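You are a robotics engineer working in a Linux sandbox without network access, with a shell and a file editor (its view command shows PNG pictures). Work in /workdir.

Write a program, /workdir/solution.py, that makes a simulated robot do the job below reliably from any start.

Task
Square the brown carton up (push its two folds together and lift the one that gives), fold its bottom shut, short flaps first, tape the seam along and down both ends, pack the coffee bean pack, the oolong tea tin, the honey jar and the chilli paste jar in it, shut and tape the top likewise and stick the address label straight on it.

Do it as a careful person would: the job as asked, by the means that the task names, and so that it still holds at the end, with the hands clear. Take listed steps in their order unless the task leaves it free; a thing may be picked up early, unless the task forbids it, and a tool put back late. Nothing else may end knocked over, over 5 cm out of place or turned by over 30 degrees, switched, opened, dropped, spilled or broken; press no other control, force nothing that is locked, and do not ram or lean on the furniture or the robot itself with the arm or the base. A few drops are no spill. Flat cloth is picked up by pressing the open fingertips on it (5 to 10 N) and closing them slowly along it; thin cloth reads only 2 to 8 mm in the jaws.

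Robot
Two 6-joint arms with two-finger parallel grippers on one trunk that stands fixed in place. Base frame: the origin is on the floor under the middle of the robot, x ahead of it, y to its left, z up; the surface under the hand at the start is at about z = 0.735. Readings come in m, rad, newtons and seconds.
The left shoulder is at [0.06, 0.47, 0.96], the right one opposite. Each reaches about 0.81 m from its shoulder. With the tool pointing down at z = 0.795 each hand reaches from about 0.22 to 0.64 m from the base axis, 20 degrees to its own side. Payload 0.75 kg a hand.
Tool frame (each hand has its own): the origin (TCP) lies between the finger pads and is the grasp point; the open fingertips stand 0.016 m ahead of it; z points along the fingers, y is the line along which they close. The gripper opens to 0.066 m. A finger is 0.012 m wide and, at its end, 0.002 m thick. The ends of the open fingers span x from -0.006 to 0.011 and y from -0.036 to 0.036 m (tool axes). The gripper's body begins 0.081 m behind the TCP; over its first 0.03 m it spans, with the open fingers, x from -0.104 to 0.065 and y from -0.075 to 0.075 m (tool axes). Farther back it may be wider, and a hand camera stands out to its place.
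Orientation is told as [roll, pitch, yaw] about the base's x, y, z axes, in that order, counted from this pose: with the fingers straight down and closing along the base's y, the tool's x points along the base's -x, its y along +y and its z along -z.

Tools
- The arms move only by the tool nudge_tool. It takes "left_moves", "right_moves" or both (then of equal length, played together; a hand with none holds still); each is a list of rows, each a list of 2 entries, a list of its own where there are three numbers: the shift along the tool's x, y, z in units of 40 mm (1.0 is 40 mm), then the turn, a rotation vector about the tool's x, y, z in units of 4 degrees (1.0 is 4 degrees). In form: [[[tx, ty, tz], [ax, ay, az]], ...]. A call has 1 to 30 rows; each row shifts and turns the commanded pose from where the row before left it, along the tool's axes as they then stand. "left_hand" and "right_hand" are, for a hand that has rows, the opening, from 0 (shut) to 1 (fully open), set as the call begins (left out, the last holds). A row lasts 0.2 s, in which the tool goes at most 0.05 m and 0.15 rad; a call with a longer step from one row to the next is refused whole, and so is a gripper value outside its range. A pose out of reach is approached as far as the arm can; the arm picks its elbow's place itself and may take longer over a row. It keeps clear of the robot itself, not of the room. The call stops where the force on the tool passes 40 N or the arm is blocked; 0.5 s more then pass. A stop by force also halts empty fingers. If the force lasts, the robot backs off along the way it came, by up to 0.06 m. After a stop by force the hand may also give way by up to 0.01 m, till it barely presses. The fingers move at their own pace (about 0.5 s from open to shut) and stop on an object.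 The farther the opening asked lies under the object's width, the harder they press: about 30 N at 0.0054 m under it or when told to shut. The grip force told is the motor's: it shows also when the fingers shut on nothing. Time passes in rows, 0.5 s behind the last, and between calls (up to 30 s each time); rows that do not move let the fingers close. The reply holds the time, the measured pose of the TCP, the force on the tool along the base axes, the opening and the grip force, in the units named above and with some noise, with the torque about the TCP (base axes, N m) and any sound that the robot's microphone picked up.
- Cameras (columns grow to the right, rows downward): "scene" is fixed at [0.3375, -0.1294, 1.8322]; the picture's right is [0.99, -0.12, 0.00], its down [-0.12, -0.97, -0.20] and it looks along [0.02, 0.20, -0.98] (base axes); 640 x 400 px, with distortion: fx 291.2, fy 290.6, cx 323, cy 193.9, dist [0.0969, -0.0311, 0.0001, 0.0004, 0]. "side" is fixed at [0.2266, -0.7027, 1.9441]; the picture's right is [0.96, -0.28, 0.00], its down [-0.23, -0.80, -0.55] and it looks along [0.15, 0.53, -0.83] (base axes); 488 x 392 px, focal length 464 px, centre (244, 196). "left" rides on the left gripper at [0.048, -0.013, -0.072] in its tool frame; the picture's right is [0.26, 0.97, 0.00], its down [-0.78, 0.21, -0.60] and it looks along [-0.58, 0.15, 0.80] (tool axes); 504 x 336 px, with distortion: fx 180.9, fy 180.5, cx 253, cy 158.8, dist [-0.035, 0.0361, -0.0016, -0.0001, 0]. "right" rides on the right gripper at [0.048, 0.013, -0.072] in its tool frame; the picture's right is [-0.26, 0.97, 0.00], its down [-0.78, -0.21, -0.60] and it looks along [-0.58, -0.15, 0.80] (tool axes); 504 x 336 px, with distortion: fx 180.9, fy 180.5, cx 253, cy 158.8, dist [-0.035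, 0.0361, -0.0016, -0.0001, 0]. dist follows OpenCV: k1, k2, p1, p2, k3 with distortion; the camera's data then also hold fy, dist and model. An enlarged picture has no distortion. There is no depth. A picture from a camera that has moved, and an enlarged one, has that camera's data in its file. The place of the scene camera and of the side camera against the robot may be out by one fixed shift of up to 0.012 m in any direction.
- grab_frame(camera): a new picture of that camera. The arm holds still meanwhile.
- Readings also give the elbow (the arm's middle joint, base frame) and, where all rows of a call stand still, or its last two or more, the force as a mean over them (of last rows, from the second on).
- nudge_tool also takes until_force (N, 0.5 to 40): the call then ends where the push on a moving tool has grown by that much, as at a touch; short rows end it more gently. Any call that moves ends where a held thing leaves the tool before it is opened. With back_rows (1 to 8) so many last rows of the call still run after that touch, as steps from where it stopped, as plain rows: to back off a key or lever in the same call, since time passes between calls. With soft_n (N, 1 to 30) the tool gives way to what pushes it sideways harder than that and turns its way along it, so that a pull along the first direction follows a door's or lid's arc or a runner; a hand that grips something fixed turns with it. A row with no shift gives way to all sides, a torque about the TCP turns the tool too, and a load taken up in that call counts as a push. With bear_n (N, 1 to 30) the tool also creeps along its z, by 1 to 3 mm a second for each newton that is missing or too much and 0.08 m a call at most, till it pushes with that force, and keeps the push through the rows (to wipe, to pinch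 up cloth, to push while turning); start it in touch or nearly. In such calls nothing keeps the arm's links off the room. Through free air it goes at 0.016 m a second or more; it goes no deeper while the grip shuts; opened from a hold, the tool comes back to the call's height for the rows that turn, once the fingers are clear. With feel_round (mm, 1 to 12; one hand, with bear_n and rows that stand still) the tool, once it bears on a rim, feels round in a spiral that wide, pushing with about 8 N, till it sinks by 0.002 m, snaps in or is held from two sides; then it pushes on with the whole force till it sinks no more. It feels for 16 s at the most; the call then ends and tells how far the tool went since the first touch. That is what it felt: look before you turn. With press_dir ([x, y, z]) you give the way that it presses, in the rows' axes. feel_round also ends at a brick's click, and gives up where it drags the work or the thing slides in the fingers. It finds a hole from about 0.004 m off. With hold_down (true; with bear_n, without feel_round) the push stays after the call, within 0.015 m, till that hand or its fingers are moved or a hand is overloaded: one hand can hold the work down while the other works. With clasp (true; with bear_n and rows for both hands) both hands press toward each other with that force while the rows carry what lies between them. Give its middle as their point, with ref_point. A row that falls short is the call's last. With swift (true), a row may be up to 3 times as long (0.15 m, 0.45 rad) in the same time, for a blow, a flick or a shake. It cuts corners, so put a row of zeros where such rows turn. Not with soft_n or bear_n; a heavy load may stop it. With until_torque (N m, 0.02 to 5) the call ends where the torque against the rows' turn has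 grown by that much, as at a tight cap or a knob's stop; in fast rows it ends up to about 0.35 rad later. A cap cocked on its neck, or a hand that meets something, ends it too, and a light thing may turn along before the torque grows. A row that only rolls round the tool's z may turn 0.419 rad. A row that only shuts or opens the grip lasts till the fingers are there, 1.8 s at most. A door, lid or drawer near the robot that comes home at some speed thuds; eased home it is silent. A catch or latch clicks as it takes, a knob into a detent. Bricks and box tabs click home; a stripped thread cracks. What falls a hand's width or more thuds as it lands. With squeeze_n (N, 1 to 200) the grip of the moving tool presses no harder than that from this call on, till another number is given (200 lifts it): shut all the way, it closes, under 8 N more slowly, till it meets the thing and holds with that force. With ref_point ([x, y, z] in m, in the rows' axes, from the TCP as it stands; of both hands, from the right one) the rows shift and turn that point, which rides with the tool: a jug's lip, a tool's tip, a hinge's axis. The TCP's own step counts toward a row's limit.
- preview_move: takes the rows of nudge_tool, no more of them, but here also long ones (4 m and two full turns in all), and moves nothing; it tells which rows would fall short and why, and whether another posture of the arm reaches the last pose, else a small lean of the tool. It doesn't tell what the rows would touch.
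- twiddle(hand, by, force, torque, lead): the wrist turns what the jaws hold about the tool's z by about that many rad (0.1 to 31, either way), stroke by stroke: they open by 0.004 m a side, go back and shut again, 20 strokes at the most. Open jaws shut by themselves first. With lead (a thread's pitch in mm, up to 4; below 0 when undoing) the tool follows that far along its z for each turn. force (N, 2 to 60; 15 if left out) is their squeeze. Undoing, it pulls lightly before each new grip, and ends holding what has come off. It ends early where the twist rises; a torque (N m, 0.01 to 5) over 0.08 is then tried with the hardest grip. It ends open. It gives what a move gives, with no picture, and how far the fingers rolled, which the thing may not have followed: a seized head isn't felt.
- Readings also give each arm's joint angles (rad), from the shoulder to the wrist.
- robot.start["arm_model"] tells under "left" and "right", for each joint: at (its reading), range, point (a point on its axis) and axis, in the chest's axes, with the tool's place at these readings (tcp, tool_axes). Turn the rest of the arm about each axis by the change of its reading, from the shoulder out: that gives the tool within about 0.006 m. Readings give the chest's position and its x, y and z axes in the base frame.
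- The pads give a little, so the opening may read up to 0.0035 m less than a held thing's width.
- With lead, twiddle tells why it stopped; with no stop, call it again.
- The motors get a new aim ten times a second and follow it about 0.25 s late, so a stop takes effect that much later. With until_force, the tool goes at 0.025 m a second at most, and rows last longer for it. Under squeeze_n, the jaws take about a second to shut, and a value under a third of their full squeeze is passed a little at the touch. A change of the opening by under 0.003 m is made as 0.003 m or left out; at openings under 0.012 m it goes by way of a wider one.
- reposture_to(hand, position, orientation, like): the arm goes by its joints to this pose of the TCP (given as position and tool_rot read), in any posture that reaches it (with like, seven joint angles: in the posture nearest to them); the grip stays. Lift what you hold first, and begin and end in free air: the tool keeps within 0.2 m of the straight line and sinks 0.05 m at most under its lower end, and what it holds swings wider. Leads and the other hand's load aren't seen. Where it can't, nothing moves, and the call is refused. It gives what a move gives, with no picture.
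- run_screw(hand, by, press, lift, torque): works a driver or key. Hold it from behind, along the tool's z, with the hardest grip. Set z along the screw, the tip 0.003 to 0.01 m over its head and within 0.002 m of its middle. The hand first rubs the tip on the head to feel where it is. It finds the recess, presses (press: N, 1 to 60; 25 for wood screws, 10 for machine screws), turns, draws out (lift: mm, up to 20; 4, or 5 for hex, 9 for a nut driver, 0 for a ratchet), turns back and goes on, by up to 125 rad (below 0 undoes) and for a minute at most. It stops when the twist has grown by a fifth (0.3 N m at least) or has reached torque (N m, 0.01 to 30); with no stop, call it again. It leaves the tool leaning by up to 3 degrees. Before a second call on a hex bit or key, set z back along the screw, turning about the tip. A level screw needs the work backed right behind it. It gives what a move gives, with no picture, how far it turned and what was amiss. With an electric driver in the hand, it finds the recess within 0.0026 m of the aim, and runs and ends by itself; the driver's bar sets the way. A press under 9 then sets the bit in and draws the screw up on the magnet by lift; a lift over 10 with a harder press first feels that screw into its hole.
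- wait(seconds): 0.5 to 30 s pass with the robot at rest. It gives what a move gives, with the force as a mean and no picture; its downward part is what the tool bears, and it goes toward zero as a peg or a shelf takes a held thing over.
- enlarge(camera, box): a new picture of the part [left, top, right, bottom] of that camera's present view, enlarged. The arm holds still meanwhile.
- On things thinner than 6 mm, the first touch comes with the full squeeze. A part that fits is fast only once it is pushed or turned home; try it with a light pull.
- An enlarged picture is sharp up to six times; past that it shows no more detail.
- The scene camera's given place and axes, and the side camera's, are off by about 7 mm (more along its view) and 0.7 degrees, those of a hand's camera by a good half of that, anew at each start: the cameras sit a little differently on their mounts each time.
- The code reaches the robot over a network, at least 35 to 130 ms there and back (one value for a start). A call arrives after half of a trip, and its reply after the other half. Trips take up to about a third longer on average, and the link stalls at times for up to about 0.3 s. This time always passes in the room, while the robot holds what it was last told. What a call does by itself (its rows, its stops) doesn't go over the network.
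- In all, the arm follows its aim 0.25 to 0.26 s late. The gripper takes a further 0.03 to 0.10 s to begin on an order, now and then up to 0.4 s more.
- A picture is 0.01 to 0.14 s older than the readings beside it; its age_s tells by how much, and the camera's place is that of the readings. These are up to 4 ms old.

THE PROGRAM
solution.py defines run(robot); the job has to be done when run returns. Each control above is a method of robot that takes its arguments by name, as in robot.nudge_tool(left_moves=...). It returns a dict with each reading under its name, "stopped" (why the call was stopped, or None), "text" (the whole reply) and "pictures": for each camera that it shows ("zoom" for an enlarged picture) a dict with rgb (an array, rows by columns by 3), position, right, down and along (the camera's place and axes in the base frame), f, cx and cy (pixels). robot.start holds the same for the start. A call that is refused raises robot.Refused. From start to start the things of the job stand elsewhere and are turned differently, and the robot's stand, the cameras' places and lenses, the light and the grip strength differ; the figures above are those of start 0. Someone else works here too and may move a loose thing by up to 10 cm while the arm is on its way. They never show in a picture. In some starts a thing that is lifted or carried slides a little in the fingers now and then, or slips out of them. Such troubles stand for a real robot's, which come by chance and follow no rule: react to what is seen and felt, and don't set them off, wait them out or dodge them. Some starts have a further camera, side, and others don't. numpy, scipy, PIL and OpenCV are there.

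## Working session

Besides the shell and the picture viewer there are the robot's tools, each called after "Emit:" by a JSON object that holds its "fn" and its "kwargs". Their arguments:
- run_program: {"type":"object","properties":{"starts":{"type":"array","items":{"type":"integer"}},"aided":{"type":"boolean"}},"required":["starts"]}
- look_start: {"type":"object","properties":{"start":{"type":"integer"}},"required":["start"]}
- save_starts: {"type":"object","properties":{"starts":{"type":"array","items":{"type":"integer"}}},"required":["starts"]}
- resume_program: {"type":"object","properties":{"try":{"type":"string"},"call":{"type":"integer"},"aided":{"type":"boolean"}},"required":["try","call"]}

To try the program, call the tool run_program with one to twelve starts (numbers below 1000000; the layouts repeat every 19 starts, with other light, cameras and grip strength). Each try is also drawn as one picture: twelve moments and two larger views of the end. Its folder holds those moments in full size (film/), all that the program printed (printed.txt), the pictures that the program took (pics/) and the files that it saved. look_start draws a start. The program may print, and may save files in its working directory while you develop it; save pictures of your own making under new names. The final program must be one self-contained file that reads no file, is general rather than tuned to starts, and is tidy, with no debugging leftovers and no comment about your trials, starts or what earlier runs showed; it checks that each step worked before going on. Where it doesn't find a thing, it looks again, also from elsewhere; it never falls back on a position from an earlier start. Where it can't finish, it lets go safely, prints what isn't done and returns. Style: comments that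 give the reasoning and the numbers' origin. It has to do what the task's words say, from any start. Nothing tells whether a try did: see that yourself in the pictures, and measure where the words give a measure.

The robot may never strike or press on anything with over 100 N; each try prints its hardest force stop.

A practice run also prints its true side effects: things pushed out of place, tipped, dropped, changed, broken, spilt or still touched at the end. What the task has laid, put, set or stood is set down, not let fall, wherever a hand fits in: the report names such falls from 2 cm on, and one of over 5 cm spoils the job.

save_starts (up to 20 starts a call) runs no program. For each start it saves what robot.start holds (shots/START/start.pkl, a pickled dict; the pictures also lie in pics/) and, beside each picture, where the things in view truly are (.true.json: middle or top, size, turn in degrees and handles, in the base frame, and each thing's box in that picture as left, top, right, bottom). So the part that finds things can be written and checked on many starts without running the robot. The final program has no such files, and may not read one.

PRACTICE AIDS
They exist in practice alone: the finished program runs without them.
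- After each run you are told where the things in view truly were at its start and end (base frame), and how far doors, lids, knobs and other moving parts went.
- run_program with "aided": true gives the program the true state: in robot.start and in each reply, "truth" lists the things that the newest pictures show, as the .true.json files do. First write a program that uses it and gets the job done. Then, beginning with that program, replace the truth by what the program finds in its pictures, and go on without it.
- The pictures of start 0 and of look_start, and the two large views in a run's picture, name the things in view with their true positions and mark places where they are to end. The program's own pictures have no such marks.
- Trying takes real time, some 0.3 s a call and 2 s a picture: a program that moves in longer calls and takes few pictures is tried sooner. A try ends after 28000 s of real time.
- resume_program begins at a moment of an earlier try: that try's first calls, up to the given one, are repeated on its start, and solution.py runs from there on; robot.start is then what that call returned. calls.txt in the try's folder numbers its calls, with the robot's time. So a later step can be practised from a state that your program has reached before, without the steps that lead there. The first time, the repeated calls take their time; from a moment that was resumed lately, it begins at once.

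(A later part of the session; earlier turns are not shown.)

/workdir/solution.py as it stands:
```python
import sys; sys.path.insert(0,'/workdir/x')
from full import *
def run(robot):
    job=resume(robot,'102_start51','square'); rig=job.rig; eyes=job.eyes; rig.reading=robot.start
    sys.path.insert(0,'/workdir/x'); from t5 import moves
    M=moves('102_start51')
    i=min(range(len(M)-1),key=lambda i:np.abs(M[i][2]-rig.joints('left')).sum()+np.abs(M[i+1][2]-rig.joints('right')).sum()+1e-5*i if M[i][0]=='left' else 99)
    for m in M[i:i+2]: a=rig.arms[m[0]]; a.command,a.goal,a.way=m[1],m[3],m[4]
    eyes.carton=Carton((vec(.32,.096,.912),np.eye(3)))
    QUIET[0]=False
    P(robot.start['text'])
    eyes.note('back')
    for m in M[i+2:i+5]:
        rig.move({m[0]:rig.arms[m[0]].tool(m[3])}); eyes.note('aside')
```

```bash
cd /workdir && C=175 ./S 102 up1 34 45 51; cat build.py
```

```text
== 45
STEP up1
 CARTON #183 [0.34, 0.32] [0.401 0.028 0.813] yaw -0.2 tilt 90 skew 9 err [1 2 0 0 -2 0 -1 0]
 CHOICE stand the carton up 0.98 (35, 0.34, -12)
 > #195 pinched: [0.405 0.028 0.814] yaw 0.0 tilt 90 skew 1 up [1 0 0 0] [0 0 0] [0 0 -1] [0.0025, 0.0025]
 > #197 air: [0.34 0.026 0.923] yaw 0.1 tilt 1 skew 1 up [1 0 -12 -10] [-1 -1 -3] [-1 1 -4] [0.0023, 0.0025]
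 CARTON #204 [0.26, 0.07, 0.27] [0.349 0.055 0.912] yaw 2.9 tilt 0 skew 7 up [1 -2 -12 -13] err [0 2 0 1 1 -3 1 -2]
STEP carry1
 !! MISHAP carry1 the fingers do not hold what they should
 > #216 mishap: [0.366 0.057 0.914] yaw 4.0 tilt 1 skew 2 up [1 0 -16 -1] low [0 0 0 -1] [2 1 -1] [-3 2 -2] [0.0, 0.0025]
 CARTON #223 WIDE [0.25] [0.362 0.072 0.912] yaw 4.2 tilt 0 skew 6 up [-1 0 -14 -13] no truth
 !! MISHAP carry1 the fingers do not hold what they should
 > #232 mishap: [0.392 0.134 0.912] yaw 4.4 tilt 0 skew 17 up [1 0 -14 -67] low [0 -3 0 -1] [2 0 0] [-1 1 -1] [0.0, 0.0]
 CARTON #238 WIDE [0.26] [0.388 0.126 0.912] yaw 3.8 tilt 0 skew 19 up [-2 0 -14 -35] no truth
 !! MISHAP carry1 the fingers do not hold what they should
 > #248 mishap: [0.38 0.136 0.912] yaw -5.2 tilt 0 skew 17 up [1 0 -14 -36] low [0 0 0 -1] [0 0 0] [0 1 -2] [0.0, 0.0]
 CARTON #254 WIDE [0.27] [0.378 0.137 0.912] yaw -4.2 tilt 0 skew 19 up [-1 0 -15 -35] no truth
TROUBLE carry1 could not carry1
 > #255 trouble: ? [0 -1 1] [0 2 0] [0.0179, 0.0179]
== 51
STEP up1
 CARTON #202 [0.32, 0.32] [0.398 0.096 0.813] yaw -0.7 tilt 90 skew -2 !! err [0 -8 0 -6 -2 -1 -1 0]
 CHOICE stand the carton up 0.58 (35, 0.32, -12)
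 > #215 pinched: [0.4 0.096 0.814] yaw 0.1 tilt 90 skew 1 up [0 0 0 1] [2 1 1] [0 1 0] [0.0022, 0.0024]
 > #217 air: [0.315 0.098 0.824] yaw -1.0 tilt 179 skew -0 up [0 0 0 0] low [0 0 -12 -11] [-2 1 -2] [-3 1 -2] [0.0022, 0.0024]
 CARTON #225 [0.11, 0.07, 0.13] [0.289 0.063 0.912] yaw -0.8 tilt 0 skew -1 up [1 -25 -1 -20] !! err [-30 -187 2 -8 1 -26 3 -12]
 CARTON #228 WIDE [0.17, 0.06, 0.19] [0.253 0.037 0.912] yaw -0.1 tilt 0 skew 8 up [11 2 7 -11] no truth
STEP carry1
 !! MOVED carton 0.21 0.19 19 0.5
 CARTON #238 [0.2] [0.251 0.036 0.912] yaw -0.3 tilt 0 skew 8 up [10 3 6 -10] !! err [-68 -214 3 1 9 2 10 -2]
 !! MISHAP carry1 the fingers do not hold what they should
 > #246 mishap: [0.268 0.26 0.925] yaw -3.8 tilt 12 skew -2 up [0 76 -5 -1] low [0 10 0 0] [1 2 -1] [1 -2 -3] [0.0025, 0.0]
 CARTON #253 WIDE [0.17] [0.252 0.058 0.912] yaw -0.4 tilt 0 skew 4 up [10 3 7 -15] !! err [45 -596 -48 16 10 -39 12 6] TILT
 #255 heard: thud
 !! MOVED carton 0.22 0.17 28 0.0
 CARTON #263 [0.19] [0.252 0.061 0.912] yaw -0.4 tilt 0 skew 5 up [10 3 -8 -16] no truth
 !! MISHAP carry1 the fingers do not hold what they should
 > #270 mishap: ? [0 1 -2] [1 0 0] [0.0, 0.0]
 CARTON #276 WIDE [0.17] [0.252 0.047 0.912] yaw -0.2 tilt 0 skew 1 up [10 3 -7 -19] no truth
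 CARTON #279 WIDE [0.17] [0.256 -0.033 0.912] yaw -0.7 tilt 0 skew 1 up [4 -10 -2 -16] no truth
 !! MOVED carton 0.1 0.17 28 0.0
 CARTON #288 [0.14] [0.251 -0.063 0.912] yaw -0.5 tilt 0 skew 2 up [11 3 -10 -9] no truth
 CARTON #291 WIDE [0.19] [0.141 -0.157 0.912] yaw -0.7 tilt 0 skew -7 up [5 -9 -2 -15] no truth
 !! MISHAP carry1 the fingers do not hold what they should
 > #301 mishap: ? [0 1 -2] [1 -1 1] [0.0, 0.0]
 CARTON #307 WIDE [0.19] [0.141 -0.159 0.912] yaw -0.8 tilt 0 skew -5 up [5 -11 -15 -14] no truth
TROUBLE carry1 could not carry1
 > #308 trouble: ? [-1 2 4] [3 -3 1] [0.0181, 0.0181]
#!/usr/bin/env python3
"""build.py            -> final solution.py (no DEV lines)
   build.py exp.py     -> x/full.py (sources+devtools) and solution.py = experiment importing it"""
import sys,glob,re
src=''.join(open(f).read() for f in sorted(glob.glob('/workdir/src/*.py')))
open('/workdir/x/full.py','w').write(src+'\n'+open('/workdir/x/devtools.py').read())
if len(sys.argv)>1:
    if sys.argv[1]!='-': open('/workdir/solution.py','w').write("import sys; sys.path.insert(0,'/workdir/x')\nfrom full import *\n"+open(sys.argv[1]).read())
else:
    open('/workdir/solution.py','w').write(''.join(l for l in src.splitlines(True) if not l.rstrip().endswith('# DEV')))
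```

```bash
cd /workdir && for s in 40 42 44 46 47 48 53 56; do echo == $s; grep -A22 "STEP long" runs/102_start$s/log.txt | grep "STEP long\|forked\|right off\|near shut\|far shut\|MISHAP" | sed 's/low \[.*\] \[\(.*\)\] \[\(.*\)\] \[/L[\1] R[\2] [/' | cut -c1-170 | head -12; done
```

```text
== 40
STEP long1
   > #271 forked: [0.373 0.006 0.912] yaw -17.9 tilt 0 skew -2 up [ 3  0 85 86] L[ 0 -3 12] R[ 7  0 14] [0.0081, 0.0]
   > #274 right off: [ 0.395 -0.008  0.912] yaw -5.1 tilt 0 skew 1 up [38  0 87 87] L[-1 -1  3] R[1 2 0] [0.0035, 0.0]
   > #284 near shut: [ 0.404 -0.006  0.913] yaw -1.5 tilt 0 skew 1 up [39 90 90 90] L[3 6 4] R[ 1  7 22] [0.0029, 0.0]
   > #292 far shut: [ 0.406 -0.007  0.912] yaw -0.6 tilt 0 skew 3 up [90 90 90 90] L[ 4  1 12] R[ 2  8 22] [0.0, 0.0]
== 42
STEP long1
   > #264 forked: [ 0.379 -0.005  0.912] yaw -14.1 tilt 0 skew -1 up [ 1 -1 82 81] L[ 1 -2  9] R[ 5  1 12] [0.007, 0.0]
   > #267 right off: [ 0.393 -0.017  0.916] yaw -4.2 tilt 2 skew 1 up [34 -2 84 86] L[ 0 -3  8] R[0 0 1] [0.0031, 0.0]
   > #274 near shut: [ 0.404 -0.016  0.916] yaw -0.5 tilt 2 skew 1 up [36 90 90 90] L[4 3 8] R[-2  8 23] [0.0031, 0.0]
   > #285 far shut: [ 0.406 -0.016  0.912] yaw -0.1 tilt 0 skew 2 up [90 90 90 90] L[ 3  0 12] R[ 0  8 21] [0.0, 0.0]
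   !! MISHAP tape1a a thing has slipped out of the fingers
STEP long2
   > #662 forked: [ 0.399 -0.017  0.838] yaw -4.0 tilt 0 skew 0 up [-1 -9 80 81] L[3 0 6] R[ 7  0 13] [0.0027, 0.0]
   > #665 right off: [ 0.4   -0.016  0.839] yaw -5.1 tilt 1 skew -1 up [35 -8 87 84] L[2 1 1] R[1 1 2] [0.0031, 0.0]
   > #673 near shut: [ 0.404 -0.014  0.839] yaw -3.6 tilt 1 skew -1 up [38 90 90 90] L[4 4 2] R[ 0  7 21] [0.0027, 0.0]
   > #682 far shut: [ 0.405 -0.014  0.838] yaw -3.5 tilt 0 skew -0 up [90 90 90 90] L[ 6 -2 12] R[ 1  8 21] [0.0, 0.0]
== 44
STEP long1
   > #271 forked: [0.384 0.107 0.912] yaw -13.0 tilt 0 skew -1 up [ 4  0 83 81] L[ 1 -4  7] R[ 6 -1 14] [0.0059, 0.0]
   > #274 right off: [0.396 0.097 0.914] yaw -4.0 tilt 2 skew 1 up [35 -1 84 86] L[-1 -4  5] R[-1  0  0] [0.0031, 0.0]
   > #280 near shut: [0.4   0.098 0.915] yaw -2.1 tilt 2 skew 0 up [37 90 90 90] L[1 0 5] R[-4  7 22] [0.0025, 0.0]
   > #291 far shut: [0.404 0.097 0.912] yaw -1.8 tilt 0 skew 0 up [90 90 90 90] L[ 3 -1 12] R[-1  6 20] [0.0, 0.0]
STEP long2
   > #622 forked: [0.4   0.101 0.838] yaw -3.9 tilt 0 skew 1 up [ -1 -10  86  86] L[ 3 -1  6] R[ 7  1 14] [0.0026, 0.0]
   > #625 right off: [0.4   0.101 0.838] yaw -3.7 tilt 0 skew 1 up [ 38 -10  93  86] L[-2 -2  1] R[0 1 1] [0.0046, 0.0]
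   > #636 near shut: [0.401 0.103 0.838] yaw -3.4 tilt 0 skew 0 up [39 90 93 90] L[-1  0  1] R[ 0  5 20] [0.0044, 0.0]
   > #645 far shut: [0.4   0.104 0.838] yaw -2.8 tilt 0 skew 0 up [90 90 90 90] L[ 2 -3 11] R[-1  7 20] [0.0, 0.0]
== 46
STEP long1
   > #259 forked: [0.382 0.054 0.912] yaw -12.9 tilt 0 skew -2 up [ 4  0 82 81] L[-1 -3  9] R[ 7 -1 13] [0.0065, 0.0]
   > #262 right off: [0.4   0.042 0.918] yaw -2.1 tilt 4 skew 2 up [32  0 82 87] L[-1 -4 13] R[0 1 0] [0.0032, 0.0]
   > #268 near shut: [0.419 0.051 0.917] yaw 2.2 tilt 4 skew 0 up [35 38 86 86] L[13 13 12] R[-23  20  37] [0.0027, 0.0]
   !! MISHAP long1 a thing has slipped out of the fingers
   !! MISHAP long1 there is no room or reach to bend the long flaps
== 47
STEP long1
   !! MISHAP long1 the fingers do not hold what they should
   > #261 forked: [ 0.355 -0.001  0.912] yaw -22.8 tilt 0 skew -2 up [ 2 -1 79 83] L[ 0 -4 11] R[ 6  0 13] [0.0073, 0.0]
   > #264 right off: [ 0.38  -0.032  0.92 ] yaw -5.2 tilt 6 skew 2 up [27 -1 81 87] L[  0 -11  18] R[1 2 1] [0.0046, 0.0]
   > #271 near shut: [ 0.399 -0.023  0.92 ] yaw -2.8 tilt 6 skew -0 up [34 41 86 86] L[14  4 17] R[-22  22  35] [0.0024, 0.0]
   > #283 far shut: [ 0.459 -0.015  0.912] yaw 11.7 tilt 0 skew 0 up [16 16 80 80] L[ 4  1 10] R[ 0 -2 -6] [0.0, 0.0]
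== 48
STEP long1
   !! MISHAP long1 the fingers do not hold what they should
   > #268 forked: [0.362 0.056 0.912] yaw -21.8 tilt 0 skew 3 up [ 0 -2 76 90] L[-1 -5  7] R[3 2 7] [0.0036, 0.0]
   > #271 right off: [0.365 0.056 0.913] yaw -20.5 tilt 0 skew 3 up [37 -1 84 93] L[-2 -3  1] R[0 1 1] [0.0032, 0.0]
   > #279 near shut: [0.372 0.055 0.914] yaw -17.4 tilt 1 skew 2 up [37 90 90 90] L[2 1 2] R[-6  8 23] [0.003, 0.0]
   > #289 far shut: [0.376 0.053 0.912] yaw -16.5 tilt 0 skew 3 up [90 90 90 90] L[ 5  0 12] R[-2  6 23] [0.0, 0.0]
STEP long2
   > #646 forked: [0.4   0.091 0.838] yaw -7.1 tilt 0 skew -1 up [ -1 -14  82  82] L[3 0 5] R[ 5  1 16] [0.0025, 0.0]
   > #649 right off: [0.4   0.091 0.839] yaw -7.4 tilt 1 skew -1 up [ 38 -10  88  84] L[ 0 -2  1] R[0 3 2] [0.0029, 0.0]
   > #656 near shut: [0.402 0.094 0.839] yaw -6.8 tilt 1 skew -1 up [39 90 90 90] L[1 0 1] R[-3  9 23] [0.0029, 0.0]
   > #665 far shut: [0.402 0.093 0.838] yaw -6.6 tilt 0 skew -1 up [90 90 90 90] L[ 2 -3 12] R[-2  9 22] [0.0, 0.0]
== 53
STEP long1
   > #235 forked: [0.378 0.06  0.912] yaw -12.9 tilt 0 skew -2 up [ 2  0 82 83] L[ 0 -2  8] R[ 5  0 12] [0.0068, 0.0]
   > #238 right off: [0.393 0.052 0.912] yaw -3.3 tilt 0 skew 1 up [36 -2 84 87] L[-1  0  2] R[0 1 0] [0.0032, 0.0]
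   > #246 near shut: [0.4   0.053 0.914] yaw -0.5 tilt 1 skew 1 up [37 90 90 90] L[2 6 4] R[-5 10 23] [0.0028, 0.0]
   > #255 far shut: [0.402 0.052 0.912] yaw -0.1 tilt 0 skew 2 up [90 90 90 90] L[ 3 -1 11] R[-3  9 22] [0.0, 0.0]
STEP long2
   > #599 forked: [0.399 0.058 0.838] yaw -7.1 tilt 0 skew -1 up [ -1 -13  85  87] L[ 3 -2  8] R[ 7  1 14] [0.0028, 0.0]
   > #602 right off: [0.4   0.058 0.838] yaw -7.7 tilt 0 skew -1 up [ 39 -12  91  85] L[-2 -5  1] R[1 2 1] [0.0036, 0.0]
   > #609 near shut: [0.405 0.061 0.838] yaw -6.4 tilt 0 skew -1 up [40 90 90 90] L[2 0 2] R[ 0  8 23] [0.0032, 0.0]
   > #618 far shut: [0.406 0.061 0.838] yaw -6.4 tilt 0 skew -1 up [90 90 90 90] L[ 2 -1 11] R[ 0  8 22] [0.0, 0.0]
== 56
STEP long1
   > #275 forked: [0.384 0.062 0.912] yaw -11.1 tilt 0 skew -2 up [ 3  0 82 80] L[ 1 -3  8] R[ 5 -2 12] [0.0057, 0.0]
   > #278 right off: [0.406 0.047 0.918] yaw 2.9 tilt 4 skew 0 up [30  0 84 85] L[ 1 -2 12] R[0 0 0] [0.0039, 0.0]
   > #284 near shut: [0.41  0.049 0.917] yaw 4.4 tilt 3 skew 0 up [35 90 90 90] L[ 3  2 10] R[-1  6 22] [0.0025, 0.0]
   > #293 far shut: [0.413 0.048 0.912] yaw 5.0 tilt 0 skew 0 up [90 90 90 90] L[ 3 -1 11] R[ 0  5 19] [0.0, 0.0]
```

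```bash
cd /workdir && ls x | tr '\n' ' '; echo; ls runs | tail -60 | tr '\n' ' '
```

```text
__pycache__ cache cal1.py cal2.py cal2r.py cal2w.py cal3.py cal4.py cal5.py cal6.py cal7.py cal_0.pkl cal_11.pkl cal_12.pkl cal_14.pkl cal_17.pkl cal_18.pkl cal_2.pkl cal_28.pkl cal_4.pkl cal_6.pkl cal_8.pkl cal_9.pkl design.py dev.py devtools.py ds.py e_clasp.py e_gun.py e_hold.py e_long1.py e_long2.py e_long3.py e_long4.py e_long5.py e_long6.py e_long7.py e_overbend.py e_short.py e_square.py e_square2.py e_stand.py e_t1.py e_tape1.py e_tape2.py e_tape3.py e_tape4.py fit16.pkl fit7.pkl fr.py fr2.py fr3.py full.py g1.py g2.py g3.py g4.py k1.py k10.py k11.py k12.py k13.py k14.py k15.py k16.py k17.py k18.py k19.py k2.py k20.py k21.py k22.py k23.py k24.py k25.py k26.py k27.py k28.py k3.py k30.py k31.py k32.py k33.py k34.py k35.py k4.py k5.py k6.py k7.py k8.py k9.py lay lays.py lib0.py loc0.pkl loc16.pkl loc7.pkl locr7.pkl locw16.pkl locw7.pkl maps.py mv.py off0.pkl off16.pkl off7.pkl pics.py plot.py rect.py sq1.py sq2.py sq3.py src_090 src_092 src_094 src_096 src_100 src_101 src_102 sub.py t1.py t2.py t3.py t4.py t5.py t6.py 
094_start6 094_start9 095_start10 095_start13 095_start16 095_start3 095_start6 095_start9 096_start13 096_start3 096_start6 096_start9 097_start0 097_start16 097_start3 097_start6 097_start7 097_start9 098_start0 098_start16 098_start2 098_start3 098_start6 098_start9 099_start0 099_start16 099_start2 099_start3 099_start6 099_start9 100_start0 100_start1 100_start16 100_start2 100_start3 100_start6 100_start7 100_start9 101_start0 101_start1 101_start16 101_start2 101_start3 101_start6 101_start7 101_start9 102_start40 102_start42 102_start43 102_start44 102_start45 102_start46 102_start47 102_start48 102_start49 102_start51 102_start53 102_start56 103_start51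 104_start51 
```

```bash
cd /workdir && sed -n '/def fold_long/,/def turned/p' x/src_101/d_steps.py; sed -n '/def fold_long/,/def turned/p' x/src_100/d_steps.py; for r in 100 101; do for s in 0 1 2 3 6 7 9 16; do grep -A12 "STEP long" runs/${r}_start$s/log.txt | grep "forked\|right off" | sed "s/^/$r $s/" | sed 's/low \[.*\] \[\(.*\)\] \[\(.*\)\] \[/L[\1] R[\2] [/' | cut -c1-170 | head -12; done; done; head -60 src/a_math.py | grep -n "=" | head -40; grep -n "^[A-Z_, ]* = " src/c3_eyes.py
```

```text
    def fold_long(self):
        rig = self.rig

        def fork(angle, roll):
            return posed(aimed(-90, 45, roll), POINT, on_flap(Y, angle, 0.035, 0.006) + X * WIDE)

        def routes_of(top, rolls):
            right = [tip_at(top, aimed(90, 45, rolls[1]), on_flap(-Y, a, 0.05, 0.006) - X * 0.03) for a in (-10, 36, 66, 93)]
            left = [shifted(fork(-10, rolls[0]), Y * 0.03)] + [fork(a, rolls[0]) for a in (30, 60, 87)]
            return {"left": [compose(top, p) for p in left + [with_flap(X, 40, left[-1])]], "right": right}

        top, rolls, routes = self.begin("carton", ROLLS, routes_of, "take the far flap", 0.025)
        rig.grip({"right": 0}, rows=1)
        self.play(routes, 1, 4, step=0.008)
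        rig.settle(*HANDS, rounds=2)
        rig.take(["left"], CARD)
        self.eyes.note("forked")  # DEV

        def turned(*angles):
    def fold_long(self):
        rig = self.rig

        def fork(angle, roll):
            return posed(aimed(-90, 45, roll), POINT, on_flap(Y, angle, 0.035, 0.006) + X * WIDE)

        def routes_of(top, rolls):
            right = [tip_at(top, aimed(90, 45, rolls[1]), on_flap(-Y, a, 0.05, 0.006) - X * 0.03) for a in (-10, 36, 66, 93)]
            left = [shifted(fork(-10, rolls[0]), Y * 0.03)] + [fork(a, rolls[0]) for a in (30, 60, 87)]
            return {"left": [compose(top, p) for p in left + [with_flap(X, 40, left[-1])]], "right": right}

        top, rolls, routes = self.begin("carton", ROLLS, routes_of, "take the far flap", 0.025)
        rig.grip({"right": 0}, rows=1)
        self.play(routes, 1, 4, step=0.008)
        rig.settle(*HANDS, rounds=2)
        rig.grip({"left": 0})
        self.eyes.note("forked")  # DEV

        def turned(*angles):
100 0   > #163 forked: [0.404 0.009 0.912] yaw 1.0 tilt 0 skew 3 up [ -1  -1  77 106] L[-2 -5  1] R[-6  3 -9] [0.0026, 0.0]
100 0   > #166 right off: [0.407 0.009 0.913] yaw 2.5 tilt 1 skew 3 up [39 -1 89 96] L[-3 -2  4] R[ 1 -1  1] [0.0034, 0.0]
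100 1   > #160 forked: [0.392 0.01  0.912] yaw 2.0 tilt 0 skew 2 up [  0   0  78 103] L[-2 -4  1] R[-4  0 -6] [0.0027, 0.0]
100 1   > #163 right off: [0.395 0.009 0.912] yaw 2.6 tilt 0 skew 3 up [39 -2 88 88] L[-3 -4  2] R[0 0 1] [0.0032, 0.0]
100 2   > #209 forked: [ 0.4   -0.023  0.912] yaw -0.2 tilt 0 skew 3 up [  0  -1  68 107] L[-1 -3  5] R[-11   8 -11] [0.0026, 0.0]
100 2   > #212 right off: [ 0.41  -0.022  0.912] yaw 2.0 tilt 0 skew 3 up [ 35  -1  82 104] L[2 1 5] R[1 1 1] [0.0033, 0.0]
100 3   > #175 forked: [ 0.398 -0.018  0.912] yaw 0.4 tilt 0 skew 2 up [-1  0 74 92] L[-1 -1  0] R[-2  1  0] [0.0025, 0.0]
100 3   > #178 right off: [ 0.398 -0.018  0.913] yaw 0.4 tilt 0 skew 3 up [34  0 85 92] L[ 0 -2  1] R[-1 -1 -6] [0.0036, 0.0]
100 3   > #520 forked: [0.375 0.002 0.838] yaw 4.7 tilt 0 skew -1 up [-1 -3 76 90] L[ 0 -1  2] R[1 1 1] [0.0025, 0.0]
100 3   > #523 right off: [0.374 0.001 0.838] yaw 5.2 tilt 0 skew 1 up [34 -3 84 86] L[-1 -3  2] R[-1  1 -2] [0.0036, 0.0]
100 6   > #212 forked: [0.403 0.102 0.912] yaw -0.4 tilt 0 skew 2 up [ 0  1 71 90] L[ 0 -1  1] R[ 1  0 -1] [0.0025, 0.0]
100 6   > #215 right off: [0.402 0.102 0.913] yaw -0.6 tilt 0 skew 3 up [36  0 83 91] L[-1 -2  2] R[-5  4 -5] [0.0029, 0.0]
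100 7   > #161 forked: [0.404 0.019 0.912] yaw 0.3 tilt 0 skew 3 up [-1  0 72 91] L[ 0 -2  1] R[-2  2  0] [0.0022, 0.0]
100 7   > #164 right off: [0.404 0.019 0.913] yaw 0.8 tilt 0 skew 3 up [36  0 84 91] L[-1 -2  1] R[-1  1 -2] [0.0033, 0.0]
100 9   > #169 forked: [ 0.402 -0.014  0.912] yaw 1.4 tilt 0 skew 3 up [-1 -1 73 91] L[-2  0  0] R[-1  0  0] [0.0026, 0.0]
100 9   > #172 right off: [ 0.4   -0.016  0.913] yaw 1.8 tilt 0 skew 3 up [34 -1 85 88] L[-3 -1  2] R[ 0  0 -4] [0.0035, 0.0]
100 16   > #170 forked: [0.401 0.012 0.912] yaw 1.6 tilt 0 skew 2 up [  0   1  79 105] L[-1 -3  2] R[-7  3 -8] [0.0027, 0.0]
100 16   > #173 right off: [0.404 0.013 0.912] yaw 3.1 tilt 0 skew 3 up [40 -1 88 97] L[-2 -1  3] R[ 0  2 -1] [0.003, 0.0]
101 0   > #165 forked: [0.392 0.018 0.912] yaw 0.0 tilt 0 skew 3 up [-1 -1 73 99] L[-1 -2  4] R[-1  0 -1] [0.0022, 0.0]
101 0   > #168 right off: [0.4   0.017 0.913] yaw 0.9 tilt 0 skew 3 up [36 -1 85 97] L[ 3 -2  5] R[ 0 -2 -6] [0.0032, 0.0]
101 0   > #542 forked: [0.399 0.015 0.838] yaw -4.3 tilt 0 skew -1 up [-1 -3 74 91] L[ 1 -1  2] R[1 3 1] [0.0024, 0.0]
101 0   > #545 right off: [0.399 0.013 0.838] yaw -3.3 tilt 0 skew 1 up [36 -3 83 88] L[-1 -4  2] R[ 2  0 -1] [0.003, 0.0]
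101 1   > #157 forked: [0.402 0.019 0.912] yaw 2.2 tilt 0 skew 3 up [ 0  0 77 97] L[ 1 -2  2] R[-1  0 -1] [0.0026, 0.0]
101 1   > #160 right off: [0.402 0.018 0.912] yaw 1.9 tilt 0 skew 3 up [39 -1 88 95] L[-2 -2  2] R[-1 -2 -5] [0.0031, 0.0]
101 1   > #542 forked: [0.4   0.016 0.838] yaw -5.2 tilt 0 skew -2 up [-2 -4 81 90] L[-1 -1 -1] R[0 1 0] [0.0024, 0.0]
101 1   > #545 right off: [0.399 0.016 0.838] yaw -4.6 tilt 0 skew -1 up [35 -4 87 84] L[-2  0  0] R[ 1  0 -2] [0.0029, 0.0]
101 3   > #159 forked: [ 0.4   -0.013  0.912] yaw 0.1 tilt 0 skew 3 up [ 0  1 72 91] L[ 1 -1  2] R[-3  2  1] [0.0027, 0.0]
101 3   > #162 right off: [ 0.4   -0.013  0.912] yaw 0.4 tilt 0 skew 3 up [34  0 83 91] L[-1  0  3] R[-2  1 -3] [0.0036, 0.0]
101 3   > #544 forked: [ 0.4   -0.017  0.838] yaw -3.5 tilt 0 skew 0 up [-1 -4 75 90] L[ 0 -1  1] R[-1  2  1] [0.0025, 0.0]
101 3   > #547 right off: [ 0.399 -0.017  0.838] yaw -2.9 tilt 0 skew 1 up [36 -4 85 87] L[-2  0  1] R[-2  0 -1] [0.0032, 0.0]
101 7   > #131 forked: [0.398 0.023 0.912] yaw 0.1 tilt 0 skew 3 up [ 0  0 73 90] L[0 0 1] R[1 2 1] [0.0022, 0.0]
101 7   > #134 right off: [0.397 0.022 0.912] yaw 0.3 tilt 0 skew 3 up [35  0 85 90] L[ 0 -1  2] R[0 0 0] [0.0033, 0.0]
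101 9   > #138 forked: [ 0.393 -0.013  0.912] yaw 2.0 tilt 0 skew 3 up [ -1  -1  91 110] L[-7 -7 -4] R[ -9   6 -12] [0.0026, 0.0]
101 16   > #141 forked: [0.407 0.015 0.912] yaw 0.8 tilt 0 skew 3 up [  0  -1  74 108] L[ 0 -5  5] R[ -9   7 -11] [0.0022, 0.0]
101 16   > #144 right off: [0.413 0.017 0.913] yaw 3.9 tilt 0 skew 3 up [ 35  -2  85 104] L[0 1 5] R[2 0 1] [0.003, 0.0]
101 16   > #505 forked: [0.399 0.014 0.838] yaw -3.1 tilt 0 skew 1 up [-1 -2 69 90] L[1 0 5] R[1 1 0] [0.0022, 0.0]
101 16   > #508 right off: [0.401 0.013 0.839] yaw -2.0 tilt 0 skew 2 up [36 -2 82 91] L[-1 -3  5] R[ 0  2 -1] [0.003, 0.0]
13:X, Y, Z = np.eye(3)
14:DEG = np.pi / 180
15:TABLE = 0.735                       # height of the table top, as the task gives it
16:DOWN = np.diag([-1.0, 1.0, -1.0])   # the tool's axes at roll = pitch = yaw = 0
17:BASE = np.zeros(3), np.eye(3)
45:    c, s = np.cos(a), np.sin(a)
50:    c, s = np.cos(a), np.sin(a)
55:    c, s = np.cos(a), np.sin(a)
5:LONG, WIDE, HALF_HIGH, CARD, FLAP = 0.1118, 0.0768, 0.051, 0.0035, 0.076
6:FLAT = vec(0.1255, 0.186, 0.005)
7:ROLLER, ROLLER_RADIUS = vec(0.1055, -0.0612, 0), 0.012
8:GUN_HALF, TAPE_HALF = 0.029, 0.024
9:HUB = circle(Z * GUN_HALF, 0.0365)
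10:HANDLE = block(vec(-0.125, -0.026, 0), vec(0.065, 0.0095, 0.019))
11:LABEL, LABEL_HEIGHT = vec(0.057, 0.038, 0), 0.81
12:TRAY = vec(0.093, 0.093, 0.007)
13:TRAY_FLOOR = TABLE + 0.005
14:GOODS = {"coffee bean pack": (0.052, 0.036, 0.078, -0.088), "chilli paste jar": (0.052, 0.052, 0.05, -0.041),
18:GUN_GRASP = vec(-0.073, -0.026, 0.004), rot_z(np.pi) @ DOWN
20:GUN_RIMS = np.array([[rot_z(angle * DEG) @ vec(radius, 0, z) for angle in np.linspace(*arc, 24)]
```

```bash
cd /workdir && for r in 101_start{0,1,3,7,9,16} 102_start{40,42,44,46,47,48,53,56}; do echo $r; sed -n '/STEP up1/,/forked/p' runs/$r/log.txt | grep "CARTON\|STEP\|pinched\|air" | sed 's/low \[0 0 0 0\]//; s/  */ /g; s/\[ /[/g' | awk '/STEP/{printf "%s: ",$2; next} {match($0,/skew [-0-9]+/); s=substr($0,RSTART+5,RLENGTH-5); match($0,/yaw [-0-9.]+/); y=substr($0,RSTART+4,RLENGTH-4); e=""; if (match($0,/err \[[^]]*\]/)) {split(substr($0,RSTART+5,RLENGTH-6),a," "); e="(true " s-a[4] ")"}; printf "y%s s%s%s | ",y,s,e} END{print ""}'; done
```

```text
101_start0
up1: y0.2 s12(true 6) | y-1.6 s0 | y0.1 s0 | y1.6 s3(true 2) | carry1: y0.6 s-1(true -1) | short1: y1.2 s0(true 0) | long1: 
101_start1
up1: y-0.1 s8(true 8) | y0.3 s1 | y-1.1 s1 | y-2.1 s1(true 2) | carry1: y1.6 s-0(true 0) | short1: y1.8 s0(true 0) | long1: 
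101_start3
up1: y0.4 s5(true 7) | y1.0 s0 | y0.6 s0 | y-0.1 s1(true 1) | carry1: y1.3 s-1(true -1) | short1: y1.2 s-0(true 0) | long1: 
101_start7
up1: y-0.4 s13(true 12) | y-0.3 s1 | y0.5 s1 | y0.4 s2(true 2) | carry1: y0.2 s-1(true -1) | short1: y1.1 s-0(true 0) | long1: 
101_start9
up1: y8.7 s0 | y6.5 s0 | y6.5 s5(true 5) | carry1: y1.5 s-0(true 0) | short1: y1.5 s1(true 1) | long1: 
101_start16
up1: y0.5 s8(true 8) | y1.7 s1 | y1.3 s1 | y1.6 s3(true 4) | carry1: y2.3 s2(true 1) | short1: y2.3 s1(true 1) | long1: 
102_start40
up1: y-4.8 s6(true 6) | y-5.2 s1 | y-4.0 s1 | y-4.3 s3(true 2) | carry1: y0.7 s-1(true -1) | short1: y0.6 s0(true 0) | long1: 
102_start42
up1: y5.8 s1 | y6.2 s-0 | y6.6 s1(true 2) | carry1: y-0.4 s-3(true -3) | y0.1 s0(true 0) | short1: y0.3 s-0(true 1) | long1: 
102_start44
up1: y0.1 s-0(true 2) | y1.2 s0 | y0.2 s-0 | y1.0 s-1(true 1) | carry1: y-0.4 s-4(true -4) | y-0.0 s0(true 1) | short1: y-0.4 s-0(true 1) | long1: 
102_start46
up1: y-3.0 s7(true 6) | y-3.5 s1 | y-3.7 s-1 | y-3.9 s2(true 1) | carry1: y-0.0 s-3(true -3) | short1: y0.2 s-2(true -1) | long1: 
102_start47
up1: y0.6 s1 | y0.8 s0 | y1.6 s2(true 3) | carry1: y0.4 s-2(true -1) | short1: y1.1 s-2(true -2) | long1: y-7.3 s3 | 
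102_start48
up1: y1.4 s-0 | y2.3 s-0 | y2.0 s1(true 1) | carry1: y0.6 s-3(true -3) | short1: y0.4 s-2(true -2) | long1: y-14.2 s1 | 
102_start53
up1: y-1.1 s5(true 12) | y-1.4 s1 | y-1.8 s-1 | y-2.0 s1(true 2) | carry1: y1.4 s-2(true -2) | short1: y1.3 s-1(true -1) | long1: 
102_start56
up1: y-1.8 s-1(true 6) | y-0.9 s0 | y-2.5 s1 | y-4.8 s1(true 2) | carry1: y1.5 s-2(true -1) | short1: y1.6 s-1(true -1) | long1: 
```

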